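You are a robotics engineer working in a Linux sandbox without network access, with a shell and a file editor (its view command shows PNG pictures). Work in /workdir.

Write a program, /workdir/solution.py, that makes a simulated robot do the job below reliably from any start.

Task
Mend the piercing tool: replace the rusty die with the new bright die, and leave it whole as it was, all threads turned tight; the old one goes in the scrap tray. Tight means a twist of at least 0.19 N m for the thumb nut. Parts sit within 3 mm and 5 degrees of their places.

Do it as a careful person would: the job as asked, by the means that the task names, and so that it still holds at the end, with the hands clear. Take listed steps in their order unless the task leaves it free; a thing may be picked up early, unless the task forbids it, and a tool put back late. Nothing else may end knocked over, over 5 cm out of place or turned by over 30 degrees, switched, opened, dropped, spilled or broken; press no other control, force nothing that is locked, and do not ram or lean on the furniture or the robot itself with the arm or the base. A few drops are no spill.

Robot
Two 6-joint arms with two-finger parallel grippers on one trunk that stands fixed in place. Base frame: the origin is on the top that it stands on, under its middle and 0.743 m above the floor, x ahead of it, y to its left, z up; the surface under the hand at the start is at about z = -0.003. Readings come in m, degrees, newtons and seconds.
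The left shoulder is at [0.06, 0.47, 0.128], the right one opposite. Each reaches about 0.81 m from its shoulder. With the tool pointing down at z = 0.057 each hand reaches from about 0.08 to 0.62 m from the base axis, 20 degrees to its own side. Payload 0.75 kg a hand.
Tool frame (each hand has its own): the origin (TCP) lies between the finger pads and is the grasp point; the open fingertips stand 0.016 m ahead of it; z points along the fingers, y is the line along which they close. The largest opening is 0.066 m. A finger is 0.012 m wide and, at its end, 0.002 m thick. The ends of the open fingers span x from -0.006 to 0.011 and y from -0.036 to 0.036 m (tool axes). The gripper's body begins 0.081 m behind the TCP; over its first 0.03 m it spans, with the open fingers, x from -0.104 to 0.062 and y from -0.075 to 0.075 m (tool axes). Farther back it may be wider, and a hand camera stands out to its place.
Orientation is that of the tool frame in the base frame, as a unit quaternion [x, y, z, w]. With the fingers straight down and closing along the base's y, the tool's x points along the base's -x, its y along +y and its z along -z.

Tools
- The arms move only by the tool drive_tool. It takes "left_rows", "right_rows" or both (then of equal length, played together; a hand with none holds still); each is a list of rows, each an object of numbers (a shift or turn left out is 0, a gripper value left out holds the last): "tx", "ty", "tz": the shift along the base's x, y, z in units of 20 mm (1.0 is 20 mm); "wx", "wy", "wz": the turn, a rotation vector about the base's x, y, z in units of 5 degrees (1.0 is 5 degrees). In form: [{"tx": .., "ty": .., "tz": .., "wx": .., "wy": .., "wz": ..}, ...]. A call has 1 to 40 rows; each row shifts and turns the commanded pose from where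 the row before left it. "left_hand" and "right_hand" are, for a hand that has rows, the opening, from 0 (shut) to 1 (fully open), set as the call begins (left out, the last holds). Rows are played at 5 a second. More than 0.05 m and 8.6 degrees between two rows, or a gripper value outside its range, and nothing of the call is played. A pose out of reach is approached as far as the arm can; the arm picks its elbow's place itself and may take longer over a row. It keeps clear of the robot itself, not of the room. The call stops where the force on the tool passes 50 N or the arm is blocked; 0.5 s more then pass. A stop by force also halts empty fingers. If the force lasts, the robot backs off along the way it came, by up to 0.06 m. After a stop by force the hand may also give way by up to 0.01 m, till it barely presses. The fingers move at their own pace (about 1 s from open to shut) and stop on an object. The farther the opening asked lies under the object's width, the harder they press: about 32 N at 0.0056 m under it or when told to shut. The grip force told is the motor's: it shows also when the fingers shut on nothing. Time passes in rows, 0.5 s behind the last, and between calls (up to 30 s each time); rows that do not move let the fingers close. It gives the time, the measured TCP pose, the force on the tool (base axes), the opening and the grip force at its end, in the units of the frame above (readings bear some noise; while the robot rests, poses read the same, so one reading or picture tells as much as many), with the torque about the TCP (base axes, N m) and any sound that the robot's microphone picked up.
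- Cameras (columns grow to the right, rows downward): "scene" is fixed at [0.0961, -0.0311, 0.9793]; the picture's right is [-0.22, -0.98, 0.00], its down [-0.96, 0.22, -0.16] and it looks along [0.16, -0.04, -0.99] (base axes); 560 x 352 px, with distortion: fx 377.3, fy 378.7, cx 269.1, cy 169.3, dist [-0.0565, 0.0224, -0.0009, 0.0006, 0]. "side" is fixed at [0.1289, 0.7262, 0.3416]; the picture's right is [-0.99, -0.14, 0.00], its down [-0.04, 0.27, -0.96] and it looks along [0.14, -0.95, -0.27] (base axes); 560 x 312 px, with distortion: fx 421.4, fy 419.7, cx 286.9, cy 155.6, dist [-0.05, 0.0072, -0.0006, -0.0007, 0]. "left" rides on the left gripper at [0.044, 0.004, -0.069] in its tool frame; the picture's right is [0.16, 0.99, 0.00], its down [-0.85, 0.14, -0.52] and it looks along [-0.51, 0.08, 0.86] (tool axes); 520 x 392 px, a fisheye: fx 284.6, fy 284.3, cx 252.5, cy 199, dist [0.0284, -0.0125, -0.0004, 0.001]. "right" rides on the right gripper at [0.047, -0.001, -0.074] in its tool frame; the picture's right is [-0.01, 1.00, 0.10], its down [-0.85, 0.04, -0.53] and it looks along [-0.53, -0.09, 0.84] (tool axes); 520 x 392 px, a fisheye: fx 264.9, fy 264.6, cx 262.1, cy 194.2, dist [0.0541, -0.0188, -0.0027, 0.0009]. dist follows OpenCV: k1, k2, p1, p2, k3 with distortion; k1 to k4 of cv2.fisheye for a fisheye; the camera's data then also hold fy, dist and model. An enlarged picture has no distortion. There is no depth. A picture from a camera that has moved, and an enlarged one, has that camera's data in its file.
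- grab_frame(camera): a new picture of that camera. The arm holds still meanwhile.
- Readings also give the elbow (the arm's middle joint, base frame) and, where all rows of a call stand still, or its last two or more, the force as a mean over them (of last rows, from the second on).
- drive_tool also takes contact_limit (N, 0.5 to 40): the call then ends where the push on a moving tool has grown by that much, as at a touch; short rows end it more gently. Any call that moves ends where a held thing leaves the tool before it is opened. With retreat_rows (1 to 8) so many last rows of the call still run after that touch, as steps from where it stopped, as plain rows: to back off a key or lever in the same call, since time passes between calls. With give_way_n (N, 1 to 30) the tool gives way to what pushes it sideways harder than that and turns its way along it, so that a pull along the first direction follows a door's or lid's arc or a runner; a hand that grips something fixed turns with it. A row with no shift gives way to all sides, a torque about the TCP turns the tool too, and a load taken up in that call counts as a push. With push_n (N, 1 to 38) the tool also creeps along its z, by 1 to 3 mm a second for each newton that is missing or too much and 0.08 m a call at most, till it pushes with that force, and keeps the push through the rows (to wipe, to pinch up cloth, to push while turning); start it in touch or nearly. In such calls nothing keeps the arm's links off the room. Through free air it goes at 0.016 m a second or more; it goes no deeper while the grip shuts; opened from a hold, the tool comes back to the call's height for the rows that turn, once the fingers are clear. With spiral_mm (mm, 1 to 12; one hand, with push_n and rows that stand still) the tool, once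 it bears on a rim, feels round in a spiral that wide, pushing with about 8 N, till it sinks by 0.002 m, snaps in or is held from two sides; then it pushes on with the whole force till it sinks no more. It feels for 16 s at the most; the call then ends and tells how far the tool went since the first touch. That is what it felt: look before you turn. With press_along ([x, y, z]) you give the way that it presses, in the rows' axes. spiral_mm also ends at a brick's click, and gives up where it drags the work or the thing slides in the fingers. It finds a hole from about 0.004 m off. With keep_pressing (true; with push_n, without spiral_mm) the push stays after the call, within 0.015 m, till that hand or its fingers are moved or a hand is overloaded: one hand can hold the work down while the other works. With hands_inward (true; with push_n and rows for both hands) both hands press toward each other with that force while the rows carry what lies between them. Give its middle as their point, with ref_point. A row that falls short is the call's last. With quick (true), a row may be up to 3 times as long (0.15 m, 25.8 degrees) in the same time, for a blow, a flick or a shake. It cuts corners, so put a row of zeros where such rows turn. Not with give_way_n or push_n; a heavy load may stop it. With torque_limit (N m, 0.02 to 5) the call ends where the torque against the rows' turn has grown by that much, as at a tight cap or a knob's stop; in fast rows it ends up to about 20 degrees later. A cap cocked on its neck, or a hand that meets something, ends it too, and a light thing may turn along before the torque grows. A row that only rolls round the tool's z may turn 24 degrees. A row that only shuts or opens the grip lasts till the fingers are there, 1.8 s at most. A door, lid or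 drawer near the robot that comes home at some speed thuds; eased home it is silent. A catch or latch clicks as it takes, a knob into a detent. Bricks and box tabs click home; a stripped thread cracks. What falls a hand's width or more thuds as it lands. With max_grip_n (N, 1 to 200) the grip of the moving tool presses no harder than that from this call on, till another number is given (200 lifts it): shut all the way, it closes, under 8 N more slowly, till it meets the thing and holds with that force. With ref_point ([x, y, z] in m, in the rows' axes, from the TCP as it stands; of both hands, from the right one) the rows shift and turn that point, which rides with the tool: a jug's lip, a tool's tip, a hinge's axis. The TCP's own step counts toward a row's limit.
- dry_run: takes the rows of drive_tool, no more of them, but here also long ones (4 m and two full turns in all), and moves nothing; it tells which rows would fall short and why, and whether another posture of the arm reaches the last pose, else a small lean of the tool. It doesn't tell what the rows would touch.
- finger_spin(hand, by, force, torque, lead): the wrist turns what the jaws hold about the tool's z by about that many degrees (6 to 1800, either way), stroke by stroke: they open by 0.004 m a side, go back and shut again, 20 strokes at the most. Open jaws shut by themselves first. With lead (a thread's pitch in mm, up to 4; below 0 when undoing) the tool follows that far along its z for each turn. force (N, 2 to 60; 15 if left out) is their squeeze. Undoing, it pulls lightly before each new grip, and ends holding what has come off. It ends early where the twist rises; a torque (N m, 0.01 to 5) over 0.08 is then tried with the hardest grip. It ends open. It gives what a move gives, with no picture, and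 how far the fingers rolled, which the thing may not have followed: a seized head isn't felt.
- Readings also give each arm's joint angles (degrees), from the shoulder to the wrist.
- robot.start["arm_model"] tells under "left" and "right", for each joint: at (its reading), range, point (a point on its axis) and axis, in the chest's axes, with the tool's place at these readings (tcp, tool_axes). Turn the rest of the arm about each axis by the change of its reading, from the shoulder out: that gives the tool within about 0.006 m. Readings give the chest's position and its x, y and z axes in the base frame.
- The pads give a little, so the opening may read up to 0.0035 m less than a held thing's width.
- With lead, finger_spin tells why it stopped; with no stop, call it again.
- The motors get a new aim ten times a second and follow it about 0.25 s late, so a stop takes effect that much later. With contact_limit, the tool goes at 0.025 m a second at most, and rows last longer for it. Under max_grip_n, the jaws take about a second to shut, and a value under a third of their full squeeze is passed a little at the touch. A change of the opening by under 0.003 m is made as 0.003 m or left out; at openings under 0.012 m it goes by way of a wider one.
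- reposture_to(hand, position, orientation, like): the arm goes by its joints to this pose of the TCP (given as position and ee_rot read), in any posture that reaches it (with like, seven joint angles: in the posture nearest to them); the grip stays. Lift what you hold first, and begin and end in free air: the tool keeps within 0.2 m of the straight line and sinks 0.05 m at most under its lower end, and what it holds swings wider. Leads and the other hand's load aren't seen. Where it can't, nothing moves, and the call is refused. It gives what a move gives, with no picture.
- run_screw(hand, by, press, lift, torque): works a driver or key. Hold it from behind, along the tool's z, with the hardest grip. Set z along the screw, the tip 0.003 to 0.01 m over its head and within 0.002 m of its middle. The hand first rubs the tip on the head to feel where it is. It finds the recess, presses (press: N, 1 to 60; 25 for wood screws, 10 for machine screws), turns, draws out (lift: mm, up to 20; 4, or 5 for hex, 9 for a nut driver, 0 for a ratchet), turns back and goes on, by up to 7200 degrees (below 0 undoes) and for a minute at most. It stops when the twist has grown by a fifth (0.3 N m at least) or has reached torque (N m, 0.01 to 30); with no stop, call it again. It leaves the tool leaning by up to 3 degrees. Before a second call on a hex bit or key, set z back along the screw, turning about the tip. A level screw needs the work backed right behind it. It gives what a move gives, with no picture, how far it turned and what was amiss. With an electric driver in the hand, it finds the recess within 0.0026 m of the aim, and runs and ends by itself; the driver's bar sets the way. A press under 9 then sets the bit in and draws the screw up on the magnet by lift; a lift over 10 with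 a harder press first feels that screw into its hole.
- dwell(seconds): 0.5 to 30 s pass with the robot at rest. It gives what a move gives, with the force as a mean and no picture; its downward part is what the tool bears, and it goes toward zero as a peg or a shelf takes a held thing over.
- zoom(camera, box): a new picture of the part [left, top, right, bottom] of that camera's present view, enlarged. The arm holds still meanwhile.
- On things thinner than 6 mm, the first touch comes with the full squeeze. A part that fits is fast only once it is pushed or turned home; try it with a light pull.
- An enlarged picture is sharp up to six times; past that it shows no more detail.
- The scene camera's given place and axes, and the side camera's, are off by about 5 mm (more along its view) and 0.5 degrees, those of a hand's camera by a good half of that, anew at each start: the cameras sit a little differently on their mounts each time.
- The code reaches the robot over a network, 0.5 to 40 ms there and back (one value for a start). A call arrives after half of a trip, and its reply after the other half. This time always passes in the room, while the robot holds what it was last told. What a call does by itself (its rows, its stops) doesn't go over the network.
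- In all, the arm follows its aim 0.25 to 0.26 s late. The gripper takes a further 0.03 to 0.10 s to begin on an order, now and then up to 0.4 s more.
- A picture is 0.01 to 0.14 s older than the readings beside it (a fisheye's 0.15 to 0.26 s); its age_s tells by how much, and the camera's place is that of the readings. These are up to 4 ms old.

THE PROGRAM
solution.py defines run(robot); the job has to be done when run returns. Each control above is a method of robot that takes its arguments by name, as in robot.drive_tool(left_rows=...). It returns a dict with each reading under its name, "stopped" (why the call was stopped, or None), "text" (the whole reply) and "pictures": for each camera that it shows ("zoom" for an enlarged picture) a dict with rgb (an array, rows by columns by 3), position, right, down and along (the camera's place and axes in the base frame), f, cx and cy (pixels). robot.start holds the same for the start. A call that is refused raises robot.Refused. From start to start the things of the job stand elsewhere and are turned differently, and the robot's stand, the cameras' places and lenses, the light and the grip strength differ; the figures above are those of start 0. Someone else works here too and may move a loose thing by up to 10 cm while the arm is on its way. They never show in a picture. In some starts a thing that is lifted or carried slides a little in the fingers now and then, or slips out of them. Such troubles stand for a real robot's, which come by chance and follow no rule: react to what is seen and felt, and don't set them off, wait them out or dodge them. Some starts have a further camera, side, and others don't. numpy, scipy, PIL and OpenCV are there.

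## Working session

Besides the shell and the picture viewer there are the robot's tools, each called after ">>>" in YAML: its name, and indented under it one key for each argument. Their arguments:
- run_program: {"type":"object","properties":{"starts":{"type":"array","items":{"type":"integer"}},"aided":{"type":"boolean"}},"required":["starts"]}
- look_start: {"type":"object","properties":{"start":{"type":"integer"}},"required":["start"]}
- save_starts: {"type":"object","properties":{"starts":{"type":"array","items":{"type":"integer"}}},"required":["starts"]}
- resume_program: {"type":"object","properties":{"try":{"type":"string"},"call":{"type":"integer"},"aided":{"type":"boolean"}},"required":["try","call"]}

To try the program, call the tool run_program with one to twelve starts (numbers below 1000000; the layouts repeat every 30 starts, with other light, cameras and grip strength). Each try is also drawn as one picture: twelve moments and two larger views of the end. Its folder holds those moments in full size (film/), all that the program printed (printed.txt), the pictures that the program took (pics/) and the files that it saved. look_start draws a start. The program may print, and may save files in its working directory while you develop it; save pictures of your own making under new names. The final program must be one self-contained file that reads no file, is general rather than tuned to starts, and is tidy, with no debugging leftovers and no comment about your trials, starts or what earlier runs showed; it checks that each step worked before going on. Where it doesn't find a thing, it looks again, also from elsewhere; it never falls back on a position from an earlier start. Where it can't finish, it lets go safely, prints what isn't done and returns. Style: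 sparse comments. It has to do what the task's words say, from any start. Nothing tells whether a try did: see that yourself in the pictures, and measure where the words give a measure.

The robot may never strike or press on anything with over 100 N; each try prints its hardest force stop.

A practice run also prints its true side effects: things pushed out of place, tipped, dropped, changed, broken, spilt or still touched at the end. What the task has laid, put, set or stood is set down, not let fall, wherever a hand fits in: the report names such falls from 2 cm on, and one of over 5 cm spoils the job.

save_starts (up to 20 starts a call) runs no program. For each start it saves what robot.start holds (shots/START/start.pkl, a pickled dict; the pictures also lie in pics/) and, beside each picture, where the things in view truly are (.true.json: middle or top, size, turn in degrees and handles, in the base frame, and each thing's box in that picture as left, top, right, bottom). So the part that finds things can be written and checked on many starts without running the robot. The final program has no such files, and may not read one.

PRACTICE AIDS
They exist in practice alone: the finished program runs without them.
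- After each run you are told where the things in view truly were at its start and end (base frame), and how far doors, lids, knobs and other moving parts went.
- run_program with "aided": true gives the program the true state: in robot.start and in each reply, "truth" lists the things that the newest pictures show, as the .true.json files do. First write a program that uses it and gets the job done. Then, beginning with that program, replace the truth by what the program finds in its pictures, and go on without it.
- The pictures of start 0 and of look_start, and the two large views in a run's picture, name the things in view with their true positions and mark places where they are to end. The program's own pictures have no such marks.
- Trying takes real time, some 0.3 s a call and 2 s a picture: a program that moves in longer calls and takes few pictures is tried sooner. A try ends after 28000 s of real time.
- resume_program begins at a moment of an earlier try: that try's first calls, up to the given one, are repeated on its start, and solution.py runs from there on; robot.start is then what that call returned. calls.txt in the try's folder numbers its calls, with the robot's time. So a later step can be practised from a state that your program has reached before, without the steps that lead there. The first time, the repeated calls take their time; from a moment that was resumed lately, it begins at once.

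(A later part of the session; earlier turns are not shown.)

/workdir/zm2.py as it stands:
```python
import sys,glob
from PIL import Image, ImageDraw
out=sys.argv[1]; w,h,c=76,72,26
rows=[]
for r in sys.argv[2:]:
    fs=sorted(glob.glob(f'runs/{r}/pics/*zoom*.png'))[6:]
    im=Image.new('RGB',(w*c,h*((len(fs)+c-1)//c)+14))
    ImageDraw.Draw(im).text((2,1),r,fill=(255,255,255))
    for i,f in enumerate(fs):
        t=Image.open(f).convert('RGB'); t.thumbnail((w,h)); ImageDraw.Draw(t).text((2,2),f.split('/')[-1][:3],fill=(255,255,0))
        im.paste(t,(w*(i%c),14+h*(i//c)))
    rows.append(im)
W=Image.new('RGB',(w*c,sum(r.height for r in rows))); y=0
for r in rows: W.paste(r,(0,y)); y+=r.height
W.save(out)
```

>>> run_program:
  starts: [524,525,526,527,528,529]

```text
start 524: the program ran to its end; ended at 723 s after 716 calls; force stops 0; side effects: none; picture: runs/048_start524/film.png
truly, at the start (base frame, m): bright die middle [0.289, -0.366, 0.005], turned -132.0 degrees; stripper plate middle [0.303, -0.169, 0.035], turned -84.0 degrees; thumb nut middle [0.299, -0.127, 0.05], turned 12.0 degrees; thumb nut middle [0.308, -0.21, 0.05], turned 32.0 degrees; rusty die middle [0.303, -0.169, 0.02], turned -84.0 degrees; scrap tray top [0.181, 0.078, -0.005], turned -107.0 degrees; die bench bin middle [0.569, 0.458, 0.024], turned -90.0 degrees
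truly, at the end (base frame, m): bright die middle [0.303, -0.169, 0.02], turned -84.0 degrees; stripper plate middle [0.304, -0.168, 0.035], turned -84.0 degrees; thumb nut middle [0.299, -0.127, 0.049], turned 62.0 degrees; thumb nut middle [0.308, -0.21, 0.049], turned 135.0 degrees; rusty die middle [0.174, 0.059, 0.005], turned -103.0 degrees; scrap tray top [0.181, 0.078, -0.005], turned -107.0 degrees; die bench bin middle [0.569, 0.458, 0.024], turned -90.0 degrees
Done: the bright die is fitted, both nuts are tight and the rusty die is in the scrap tray.

start 525: the program ran to its end; ended at 703 s after 700 calls; force stops 0; side effects: none; picture: runs/048_start525/film.png
truly, at the start (base frame, m): bright die middle [0.426, -0.286, 0.002], turned -58.0 degrees; stripper plate middle [0.32, -0.156, 0.036], turned -85.0 degrees; thumb nut middle [0.316, -0.115, 0.052], turned 33.0 degrees; thumb nut middle [0.323, -0.198, 0.052], turned 46.0 degrees; rusty die middle [0.32, -0.156, 0.021], turned -85.0 degrees; scrap tray top [0.197, 0.103, -0.004], turned -73.0 degrees; die bench bin middle [0.589, 0.476, 0.021], turned -61.0 degrees; tool leaflet middle [0.549, -0.074, 0.121], turned -78.0 degrees
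truly, at the end (base frame, m): bright die middle [0.32, -0.157, 0.021], turned -85.0 degrees; stripper plate middle [0.32, -0.156, 0.036], turned -85.0 degrees; thumb nut middle [0.316, -0.115, 0.05], turned 78.0 degrees; thumb nut middle [0.323, -0.198, 0.05], turned 82.0 degrees; rusty die middle [0.202, 0.09, 0.006], turned -103.0 degrees; scrap tray top [0.198, 0.105, -0.004], turned -73.0 degrees; die bench bin middle [0.589, 0.476, 0.021], turned -61.0 degrees; scrap tray middle [0.198, 0.105, 0.007], turned -73.0 degrees
Done: the bright die is fitted, both nuts are tight and the rusty die is in the scrap tray.

start 526: the program ran to its end; ended at 717 s after 685 calls; force stops 0; side effects: none; picture: runs/048_start526/film.png
truly, at the start (base frame, m): bright die middle [0.136, -0.305, 0.0], turned -55.0 degrees; stripper plate middle [0.226, -0.173, 0.034], turned -93.0 degrees; thumb nut middle [0.229, -0.132, 0.048], turned 104.0 degrees; thumb nut middle [0.224, -0.214, 0.049], turned -70.0 degrees; rusty die middle [0.226, -0.173, 0.018], turned -93.0 degrees; scrap tray top [0.219, 0.051, -0.005], turned -104.0 degrees; die bench bin middle [0.605, 0.402, 0.019], turned -48.0 degrees; tool leaflet middle [0.445, -0.107, 0.133], turned -85.0 degrees
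truly, at the end (base frame, m): bright die middle [0.227, -0.173, 0.018], turned -93.0 degrees; stripper plate middle [0.227, -0.173, 0.033], turned -93.0 degrees; thumb nut middle [0.229, -0.132, 0.047], turned 0.0 degrees; thumb nut middle [0.224, -0.214, 0.047], turned -179.0 degrees; rusty die middle [0.214, 0.032, 0.005], turned -107.0 degrees; scrap tray top [0.219, 0.051, -0.005], turned -104.0 degrees
Done: the bright die is fitted, both nuts are tight and the rusty die is in the scrap tray.

start 527: the program ran to its end; ended at 724 s after 683 calls; force stops 0; side effects: none; picture: runs/048_start527/film.png
truly, at the start (base frame, m): bright die middle [0.389, -0.23, 0.003], turned -43.0 degrees; stripper plate middle [0.211, -0.143, 0.037], turned -89.0 degrees; thumb nut middle [0.211, -0.102, 0.051], turned 29.0 degrees; thumb nut middle [0.212, -0.185, 0.051], turned -89.0 degrees; rusty die middle [0.211, -0.143, 0.021], turned -89.0 degrees; scrap tray top [0.151, 0.112, -0.002], turned -107.0 degrees; die bench bin middle [0.543, 0.439, 0.022], turned -120.0 degrees; tool leaflet middle [0.568, -0.13, 0.117], turned -92.0 degrees
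truly, at the end (base frame, m): bright die middle [0.211, -0.143, 0.021], turned -89.0 degrees; stripper plate middle [0.212, -0.143, 0.037], turned -89.0 degrees; thumb nut middle [0.211, -0.102, 0.051], turned 171.0 degrees; thumb nut middle [0.212, -0.185, 0.051], turned 49.0 degrees; rusty die middle [0.147, 0.097, 0.007], turned -101.0 degrees; scrap tray top [0.151, 0.112, -0.002], turned -107.0 degrees; die bench bin middle [0.543, 0.439, 0.022], turned -120.0 degrees
Done: the bright die is fitted, both nuts are tight and the rusty die is in the scrap tray.

start 528: the program ran to its end; ended at 667 s after 652 calls; force stops 0; side effects: none; picture: runs/048_start528/film.png
truly, at the start (base frame, m): bright die middle [0.44, -0.303, 0.004], turned -160.0 degrees; stripper plate middle [0.303, -0.151, 0.037], turned -85.0 degrees; thumb nut middle [0.299, -0.111, 0.052], turned -42.0 degrees; thumb nut middle [0.306, -0.191, 0.052], turned -18.0 degrees; rusty die middle [0.303, -0.151, 0.022], turned -85.0 degrees; scrap tray top [0.208, 0.095, -0.001], turned -98.0 degrees; die bench bin middle [0.611, 0.444, 0.023], turned -120.0 degrees; tool leaflet middle [0.603, -0.132, 0.136], turned -86.0 degrees
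truly, at the end (base frame, m): bright die middle [0.303, -0.151, 0.022], turned -85.0 degrees; stripper plate middle [0.303, -0.151, 0.037], turned -85.0 degrees; thumb nut middle [0.299, -0.111, 0.051], turned -45.0 degrees; thumb nut middle [0.306, -0.191, 0.051], turned -33.0 degrees; rusty die middle [0.206, 0.078, 0.009], turned -105.0 degrees; scrap tray top [0.208, 0.095, -0.001], turned -98.0 degrees; die bench bin middle [0.611, 0.444, 0.023], turned -120.0 degrees
Done: the bright die is fitted, both nuts are tight and the rusty die is in the scrap tray.

start 529: the program ran to its end; ended at 772 s after 737 calls; force stops 0; side effects: none; picture: runs/048_start529/film.png
truly, at the start (base frame, m): bright die middle [0.017, -0.173, 0.004], turned 115.0 degrees; stripper plate middle [0.177, -0.063, 0.038], turned -86.0 degrees; thumb nut middle [0.174, -0.021, 0.053], turned -111.0 degrees; thumb nut middle [0.18, -0.104, 0.052], turned -86.0 degrees; rusty die middle [0.177, -0.063, 0.023], turned -86.0 degrees; scrap tray top [0.16, 0.174, -0.001], turned -87.0 degrees; tool leaflet middle [0.464, -0.12, 0.138], turned -74.0 degrees; scrap tray middle [0.16, 0.174, 0.011], turned -87.0 degrees
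truly, at the end (base frame, m): bright die middle [0.177, -0.062, 0.023], turned -86.0 degrees; stripper plate middle [0.177, -0.062, 0.038], turned -86.0 degrees; thumb nut middle [0.174, -0.021, 0.052], turned -10.0 degrees; thumb nut middle [0.18, -0.104, 0.052], turned -22.0 degrees; rusty die middle [0.158, 0.169, 0.009], turned -99.0 degrees; scrap tray top [0.16, 0.174, -0.001], turned -87.0 degrees; die bench bin middle [0.465, 0.525, 0.023], turned -124.0 degrees; scrap tray middle [0.16, 0.174, 0.011], turned -87.0 degrees; tool leaflet middle [0.464, -0.12, 0.138], turned -74.0 degrees
Done: the bright die is fitted, both nuts are tight and the rusty die is in the scrap tray.
```

```bash
cd /workdir && python zm2.py za.png 047_start51{2,3,4,5,6}; python zm2.py zb.png 047_start51{7,8,9} 047_start52{0,1}; python zm2.py zc.png 047_start52{2,3} 048_start52{4,5}; python zm2.py zd.png 048_start52{6,7,8,9}; for d in runs/04[678]_*; do cmp $d/solution.py solution.py; done
```

```text
(no output)
```

View /workdir/za.png

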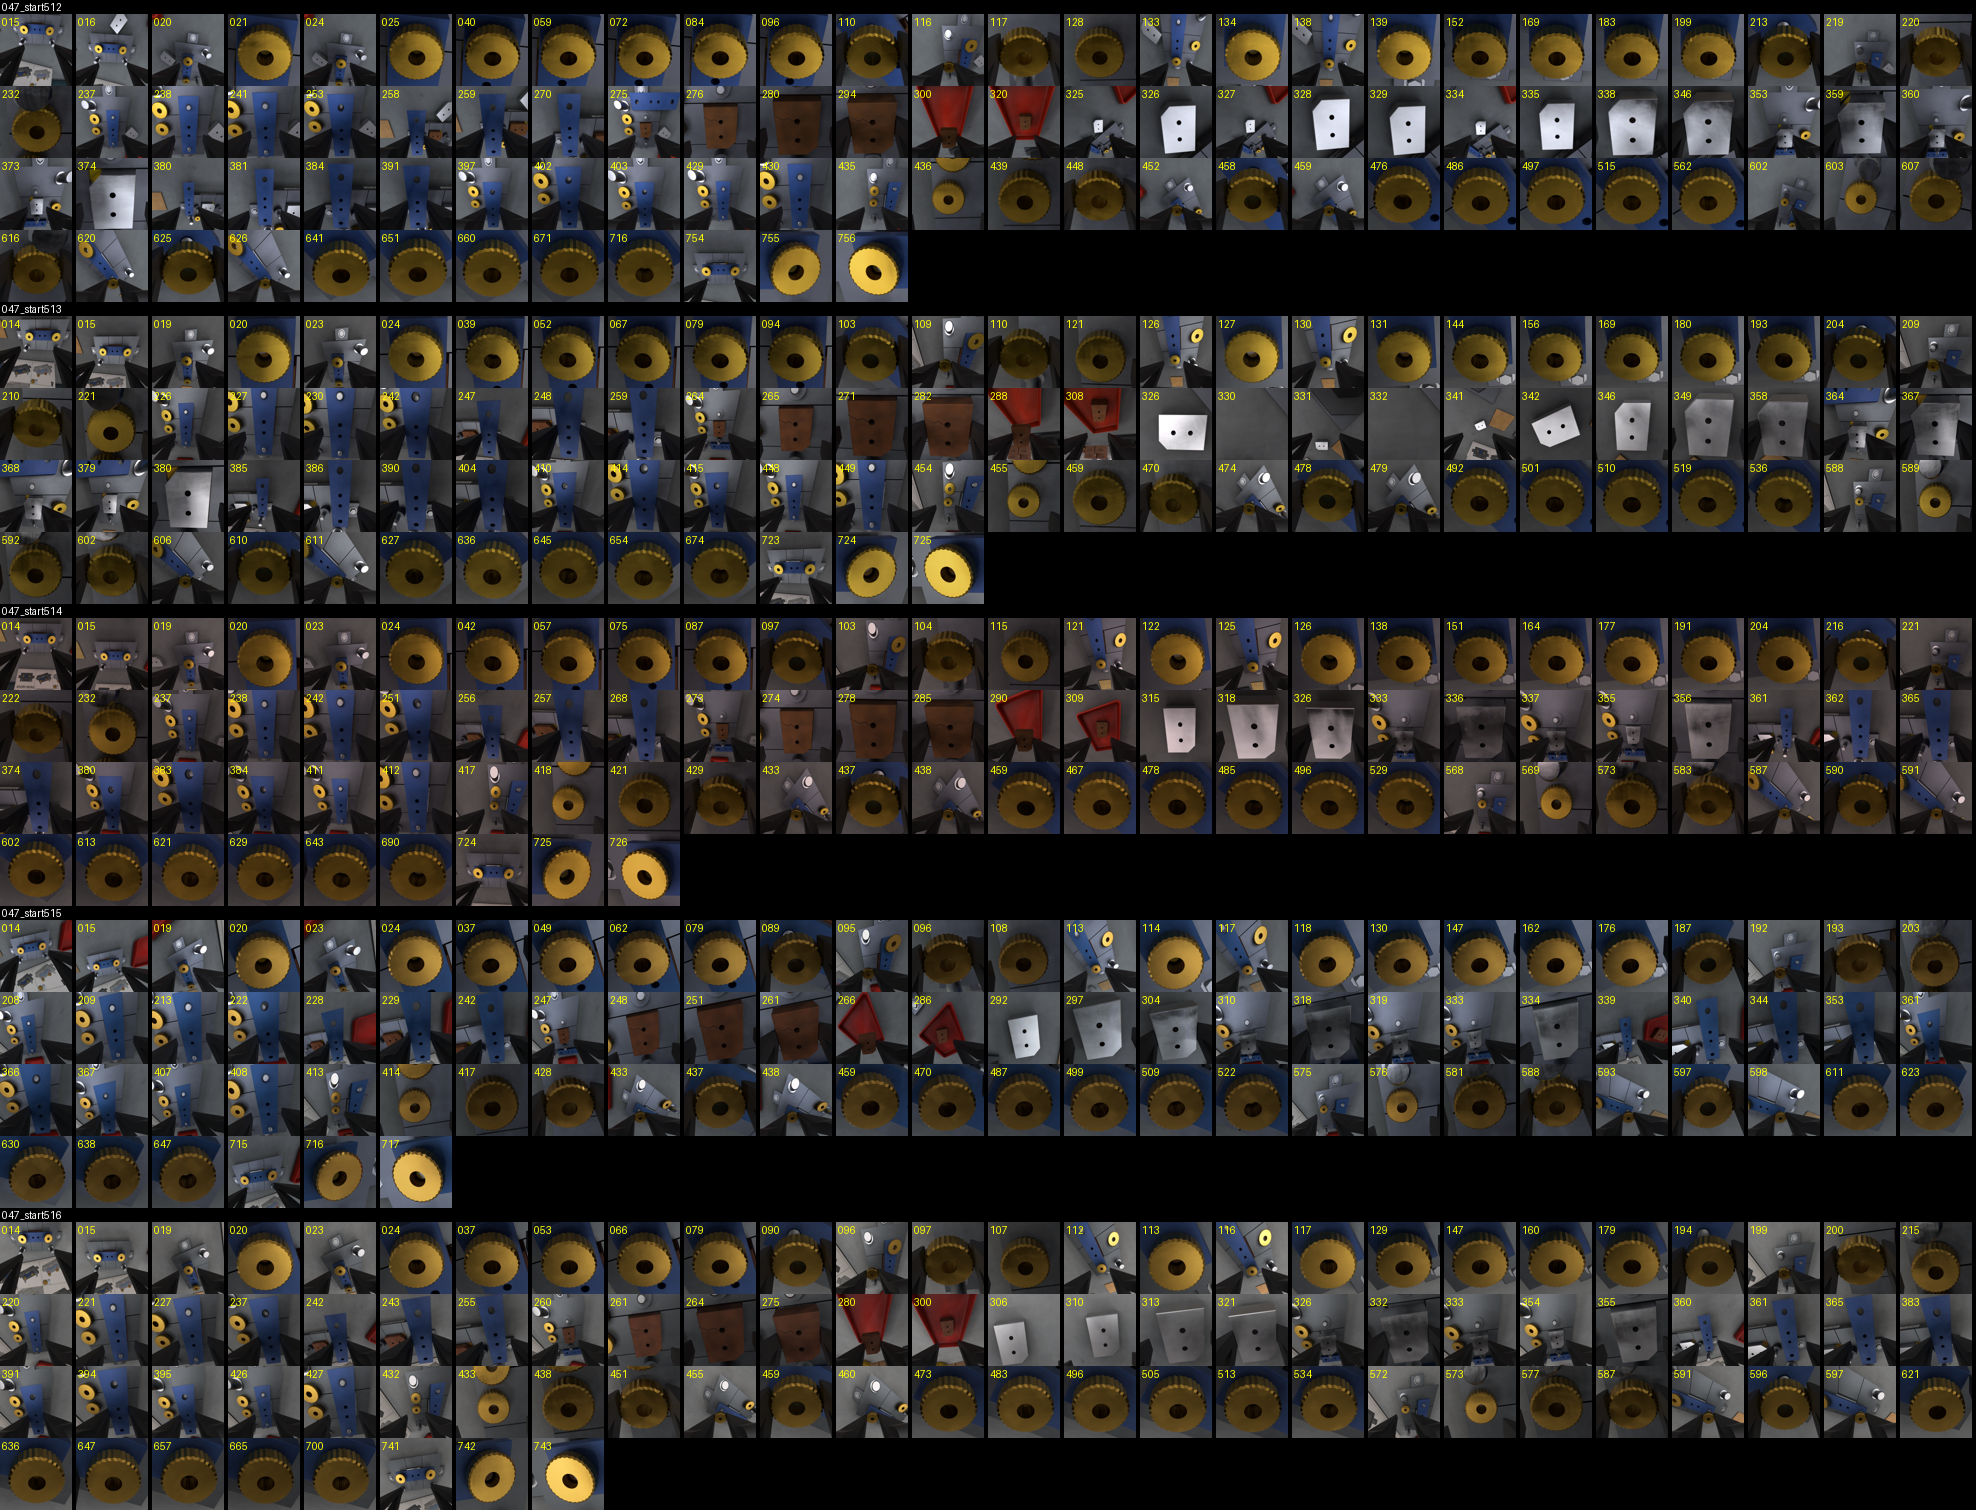

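View /workdir/zb.png

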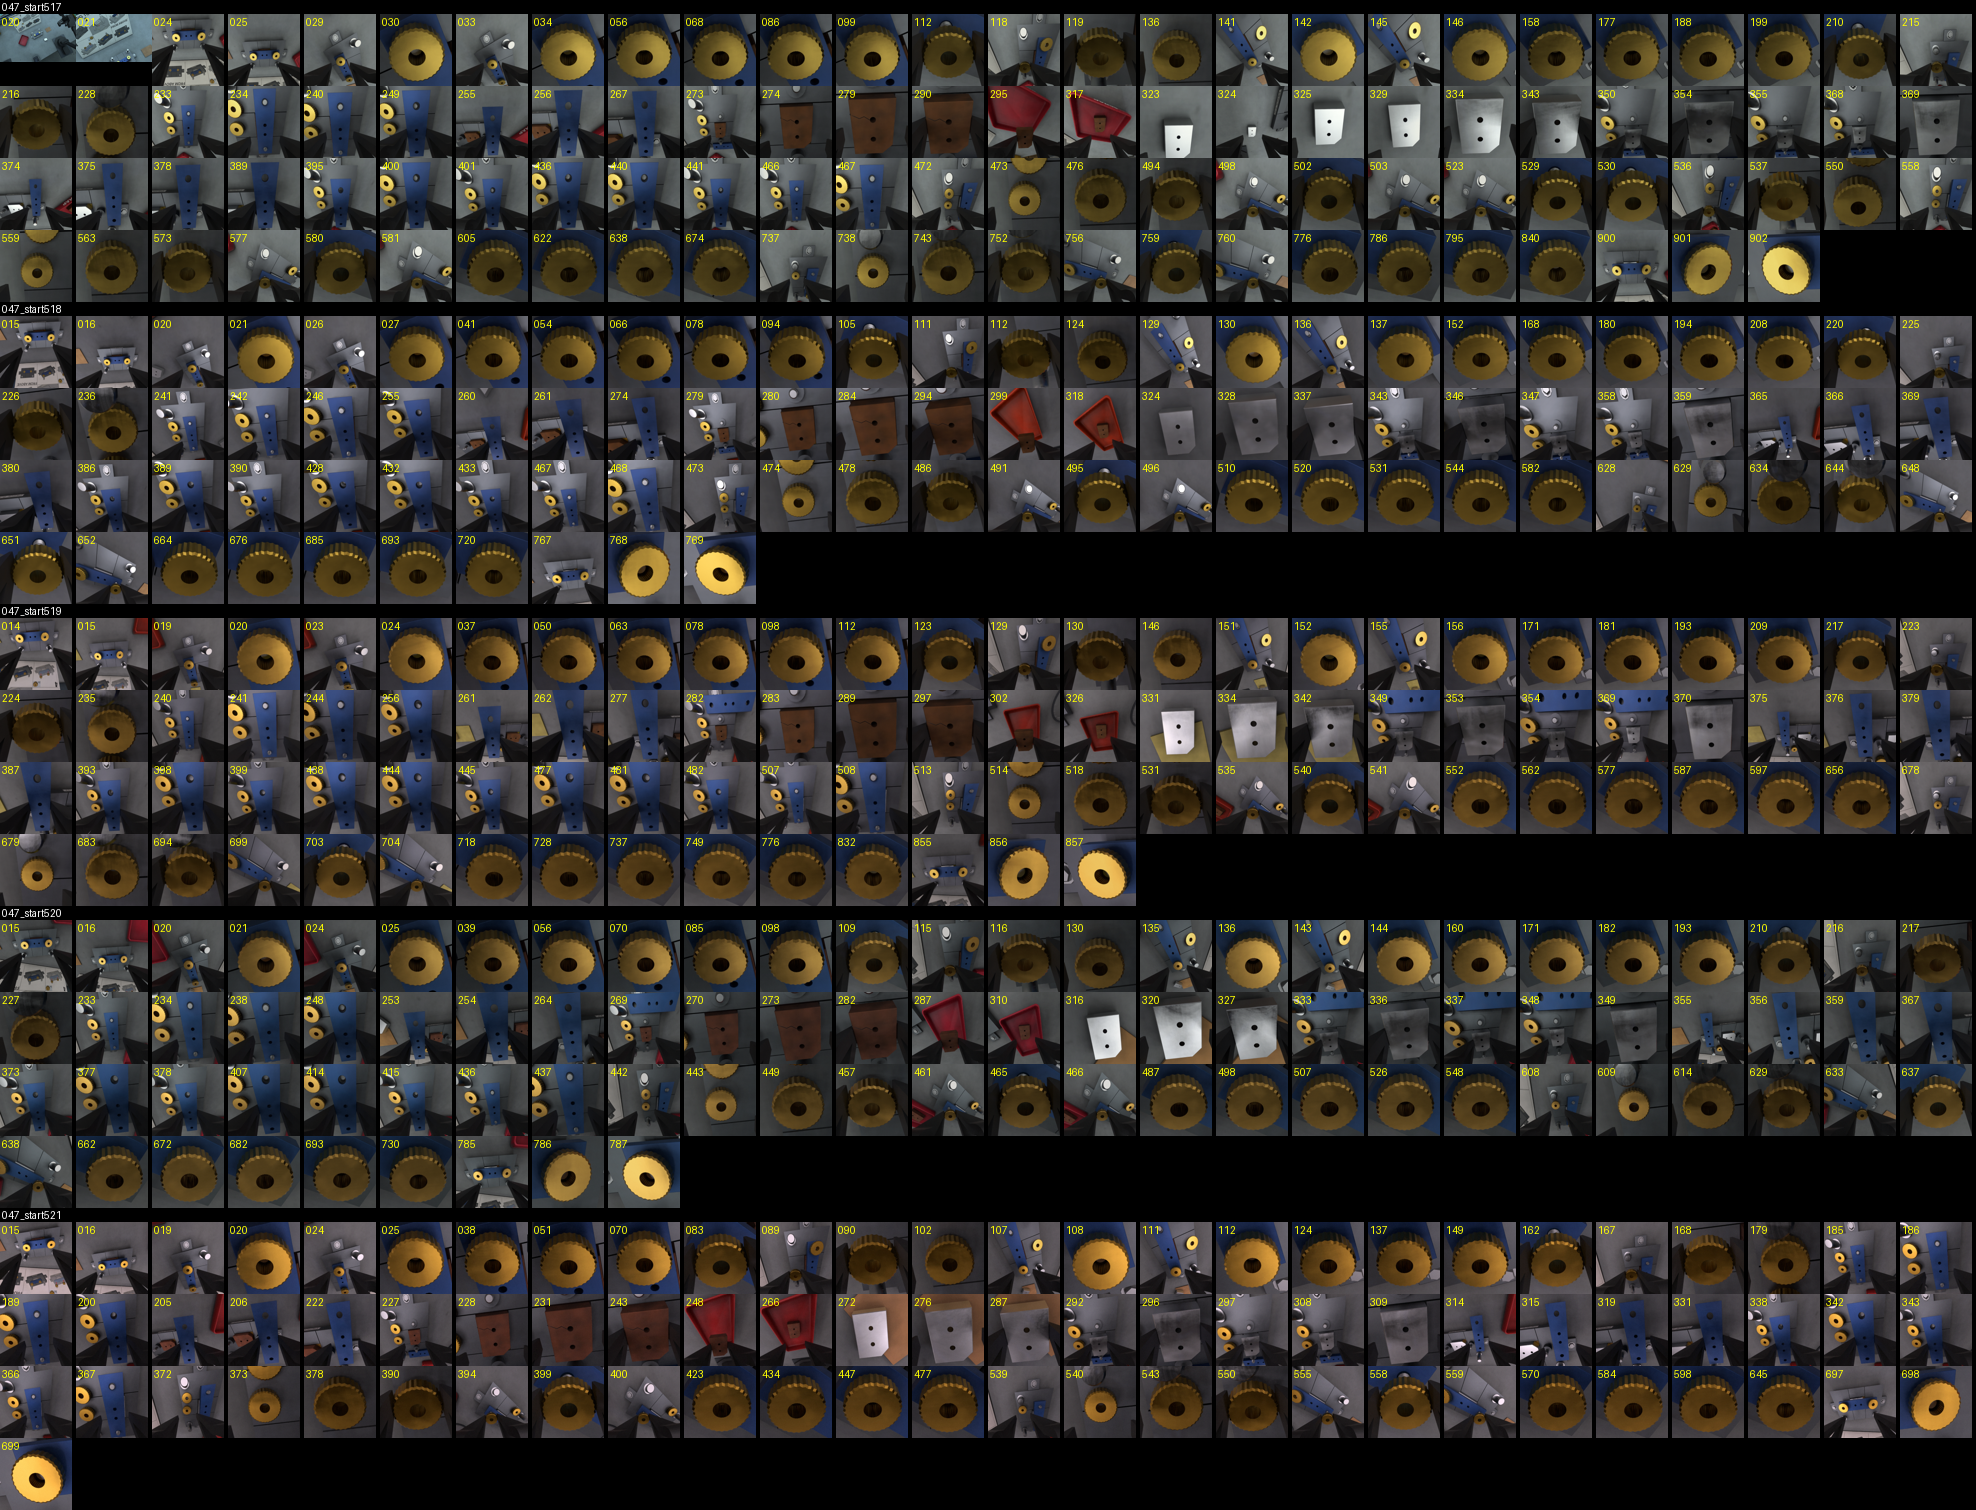

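View /workdir/zc.png

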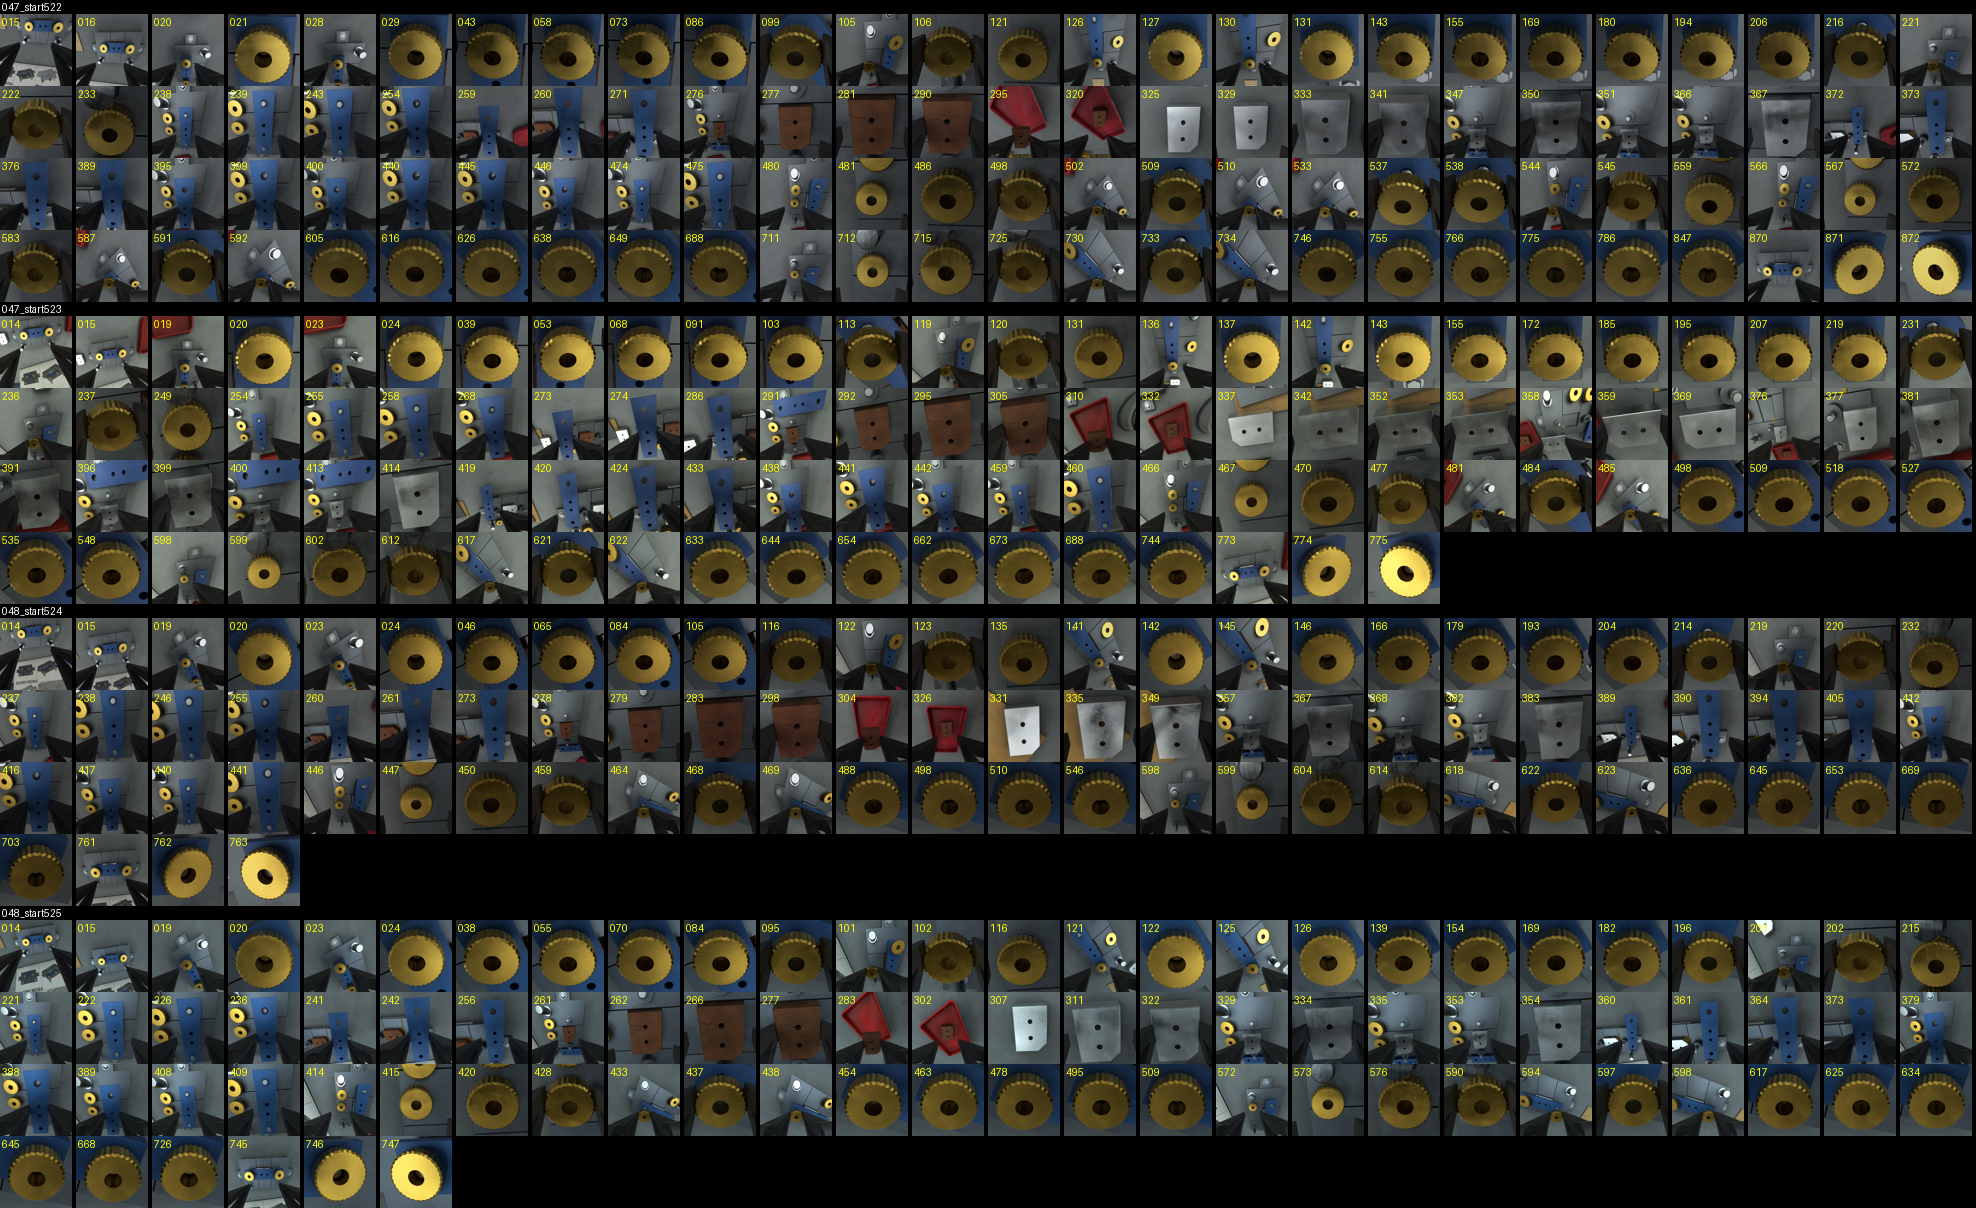

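View /workdir/zd.png

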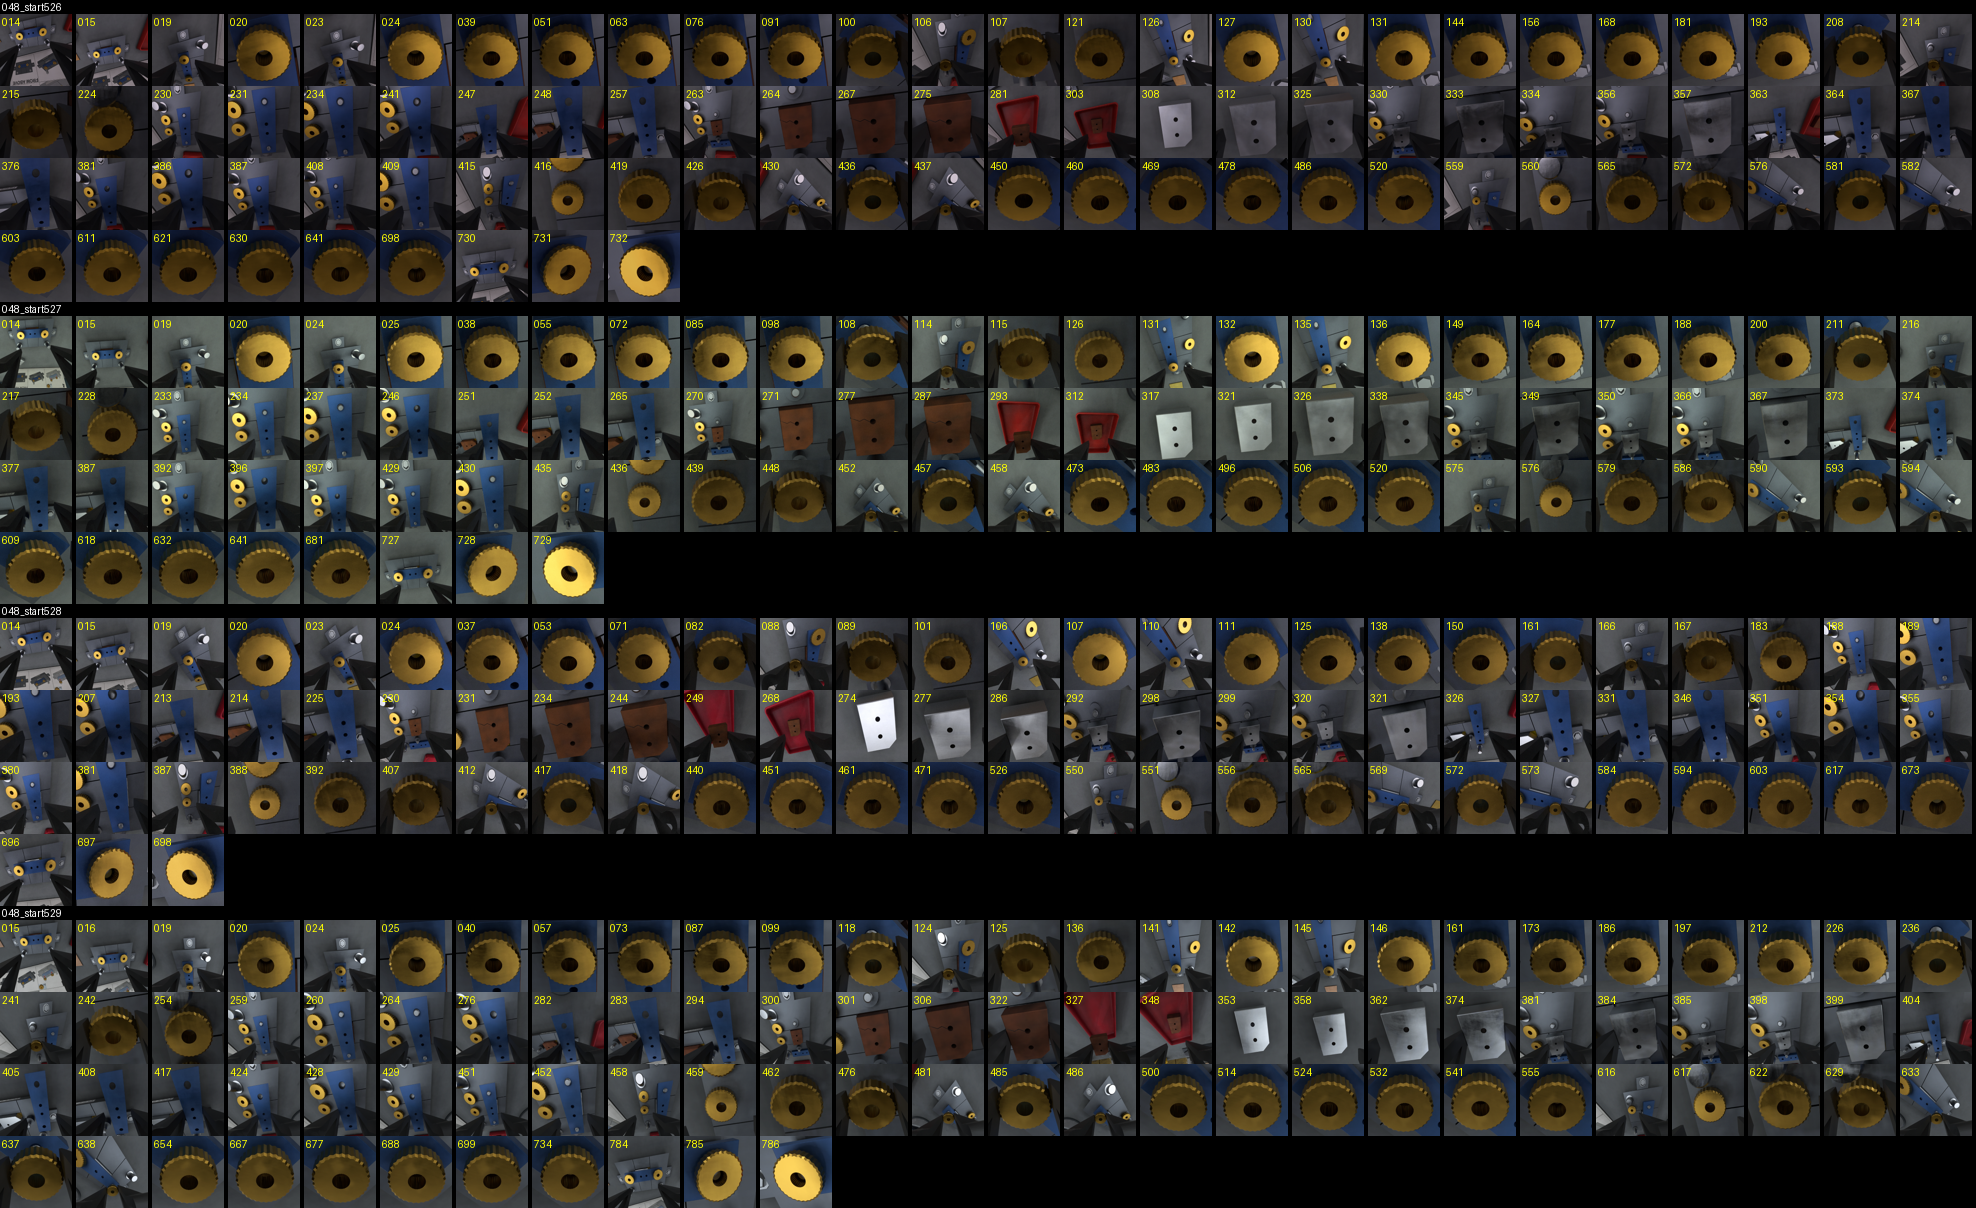

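```bash
cd /workdir && sed -n 1,16p solution.py; grep -n "#" solution.py; grep -niE "truth|debug|pickle|imwrite|\.save|open\(|trial|start [0-9]" solution.py; awk 'length>120' solution.py | wc -l; cmp solution.py runs/048_start529/solution.py && echo same
```

```text
"""Mend the piercing tool: swap its rusty die for the bright one and rebuild it."""
from contextlib import suppress
from itertools import combinations, product

import cv2
import numpy as np
from scipy.spatial import ConvexHull
from scipy.spatial.transform import Rotation

MM = 1e-3
DEG = np.pi / 180
UP = np.array([0.0, 0.0, 1.0])
DOWN = np.diag([-1.0, 1.0, -1.0])


class Trouble(Exception):
20:# ---------------------------------------------------------------- geometry
90:# ---------------------------------------------------------------- pictures
214:# ---------------------------------------------------------------- part models
300:# ---------------------------------------------------------------- fitting models to pictures
415:# ---------------------------------------------------------------- the tool and the hand
417:# Proportions in mm for a plate 108 mm long; the true size is measured.
418:# The tool's frame has its origin on the bench under the die, x along the plate, y toward the pillars.
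602:# ---------------------------------------------------------------- the arm
816:# ---------------------------------------------------------------- seeing the bench
826:# A find is clear if so great a share of so many edge samples is met.
1096:# ---------------------------------------------------------------- the job
1159:    # ------------------------------------------------------------ moving about
1192:            # The leaflet may stand right behind the farthest thing, leaning away.
1207:    # ------------------------------------------------------------ picking and placing
1436:    # ------------------------------------------------------------ the thumb nuts
1536:    # ------------------------------------------------------------ the sequence
0
same
```

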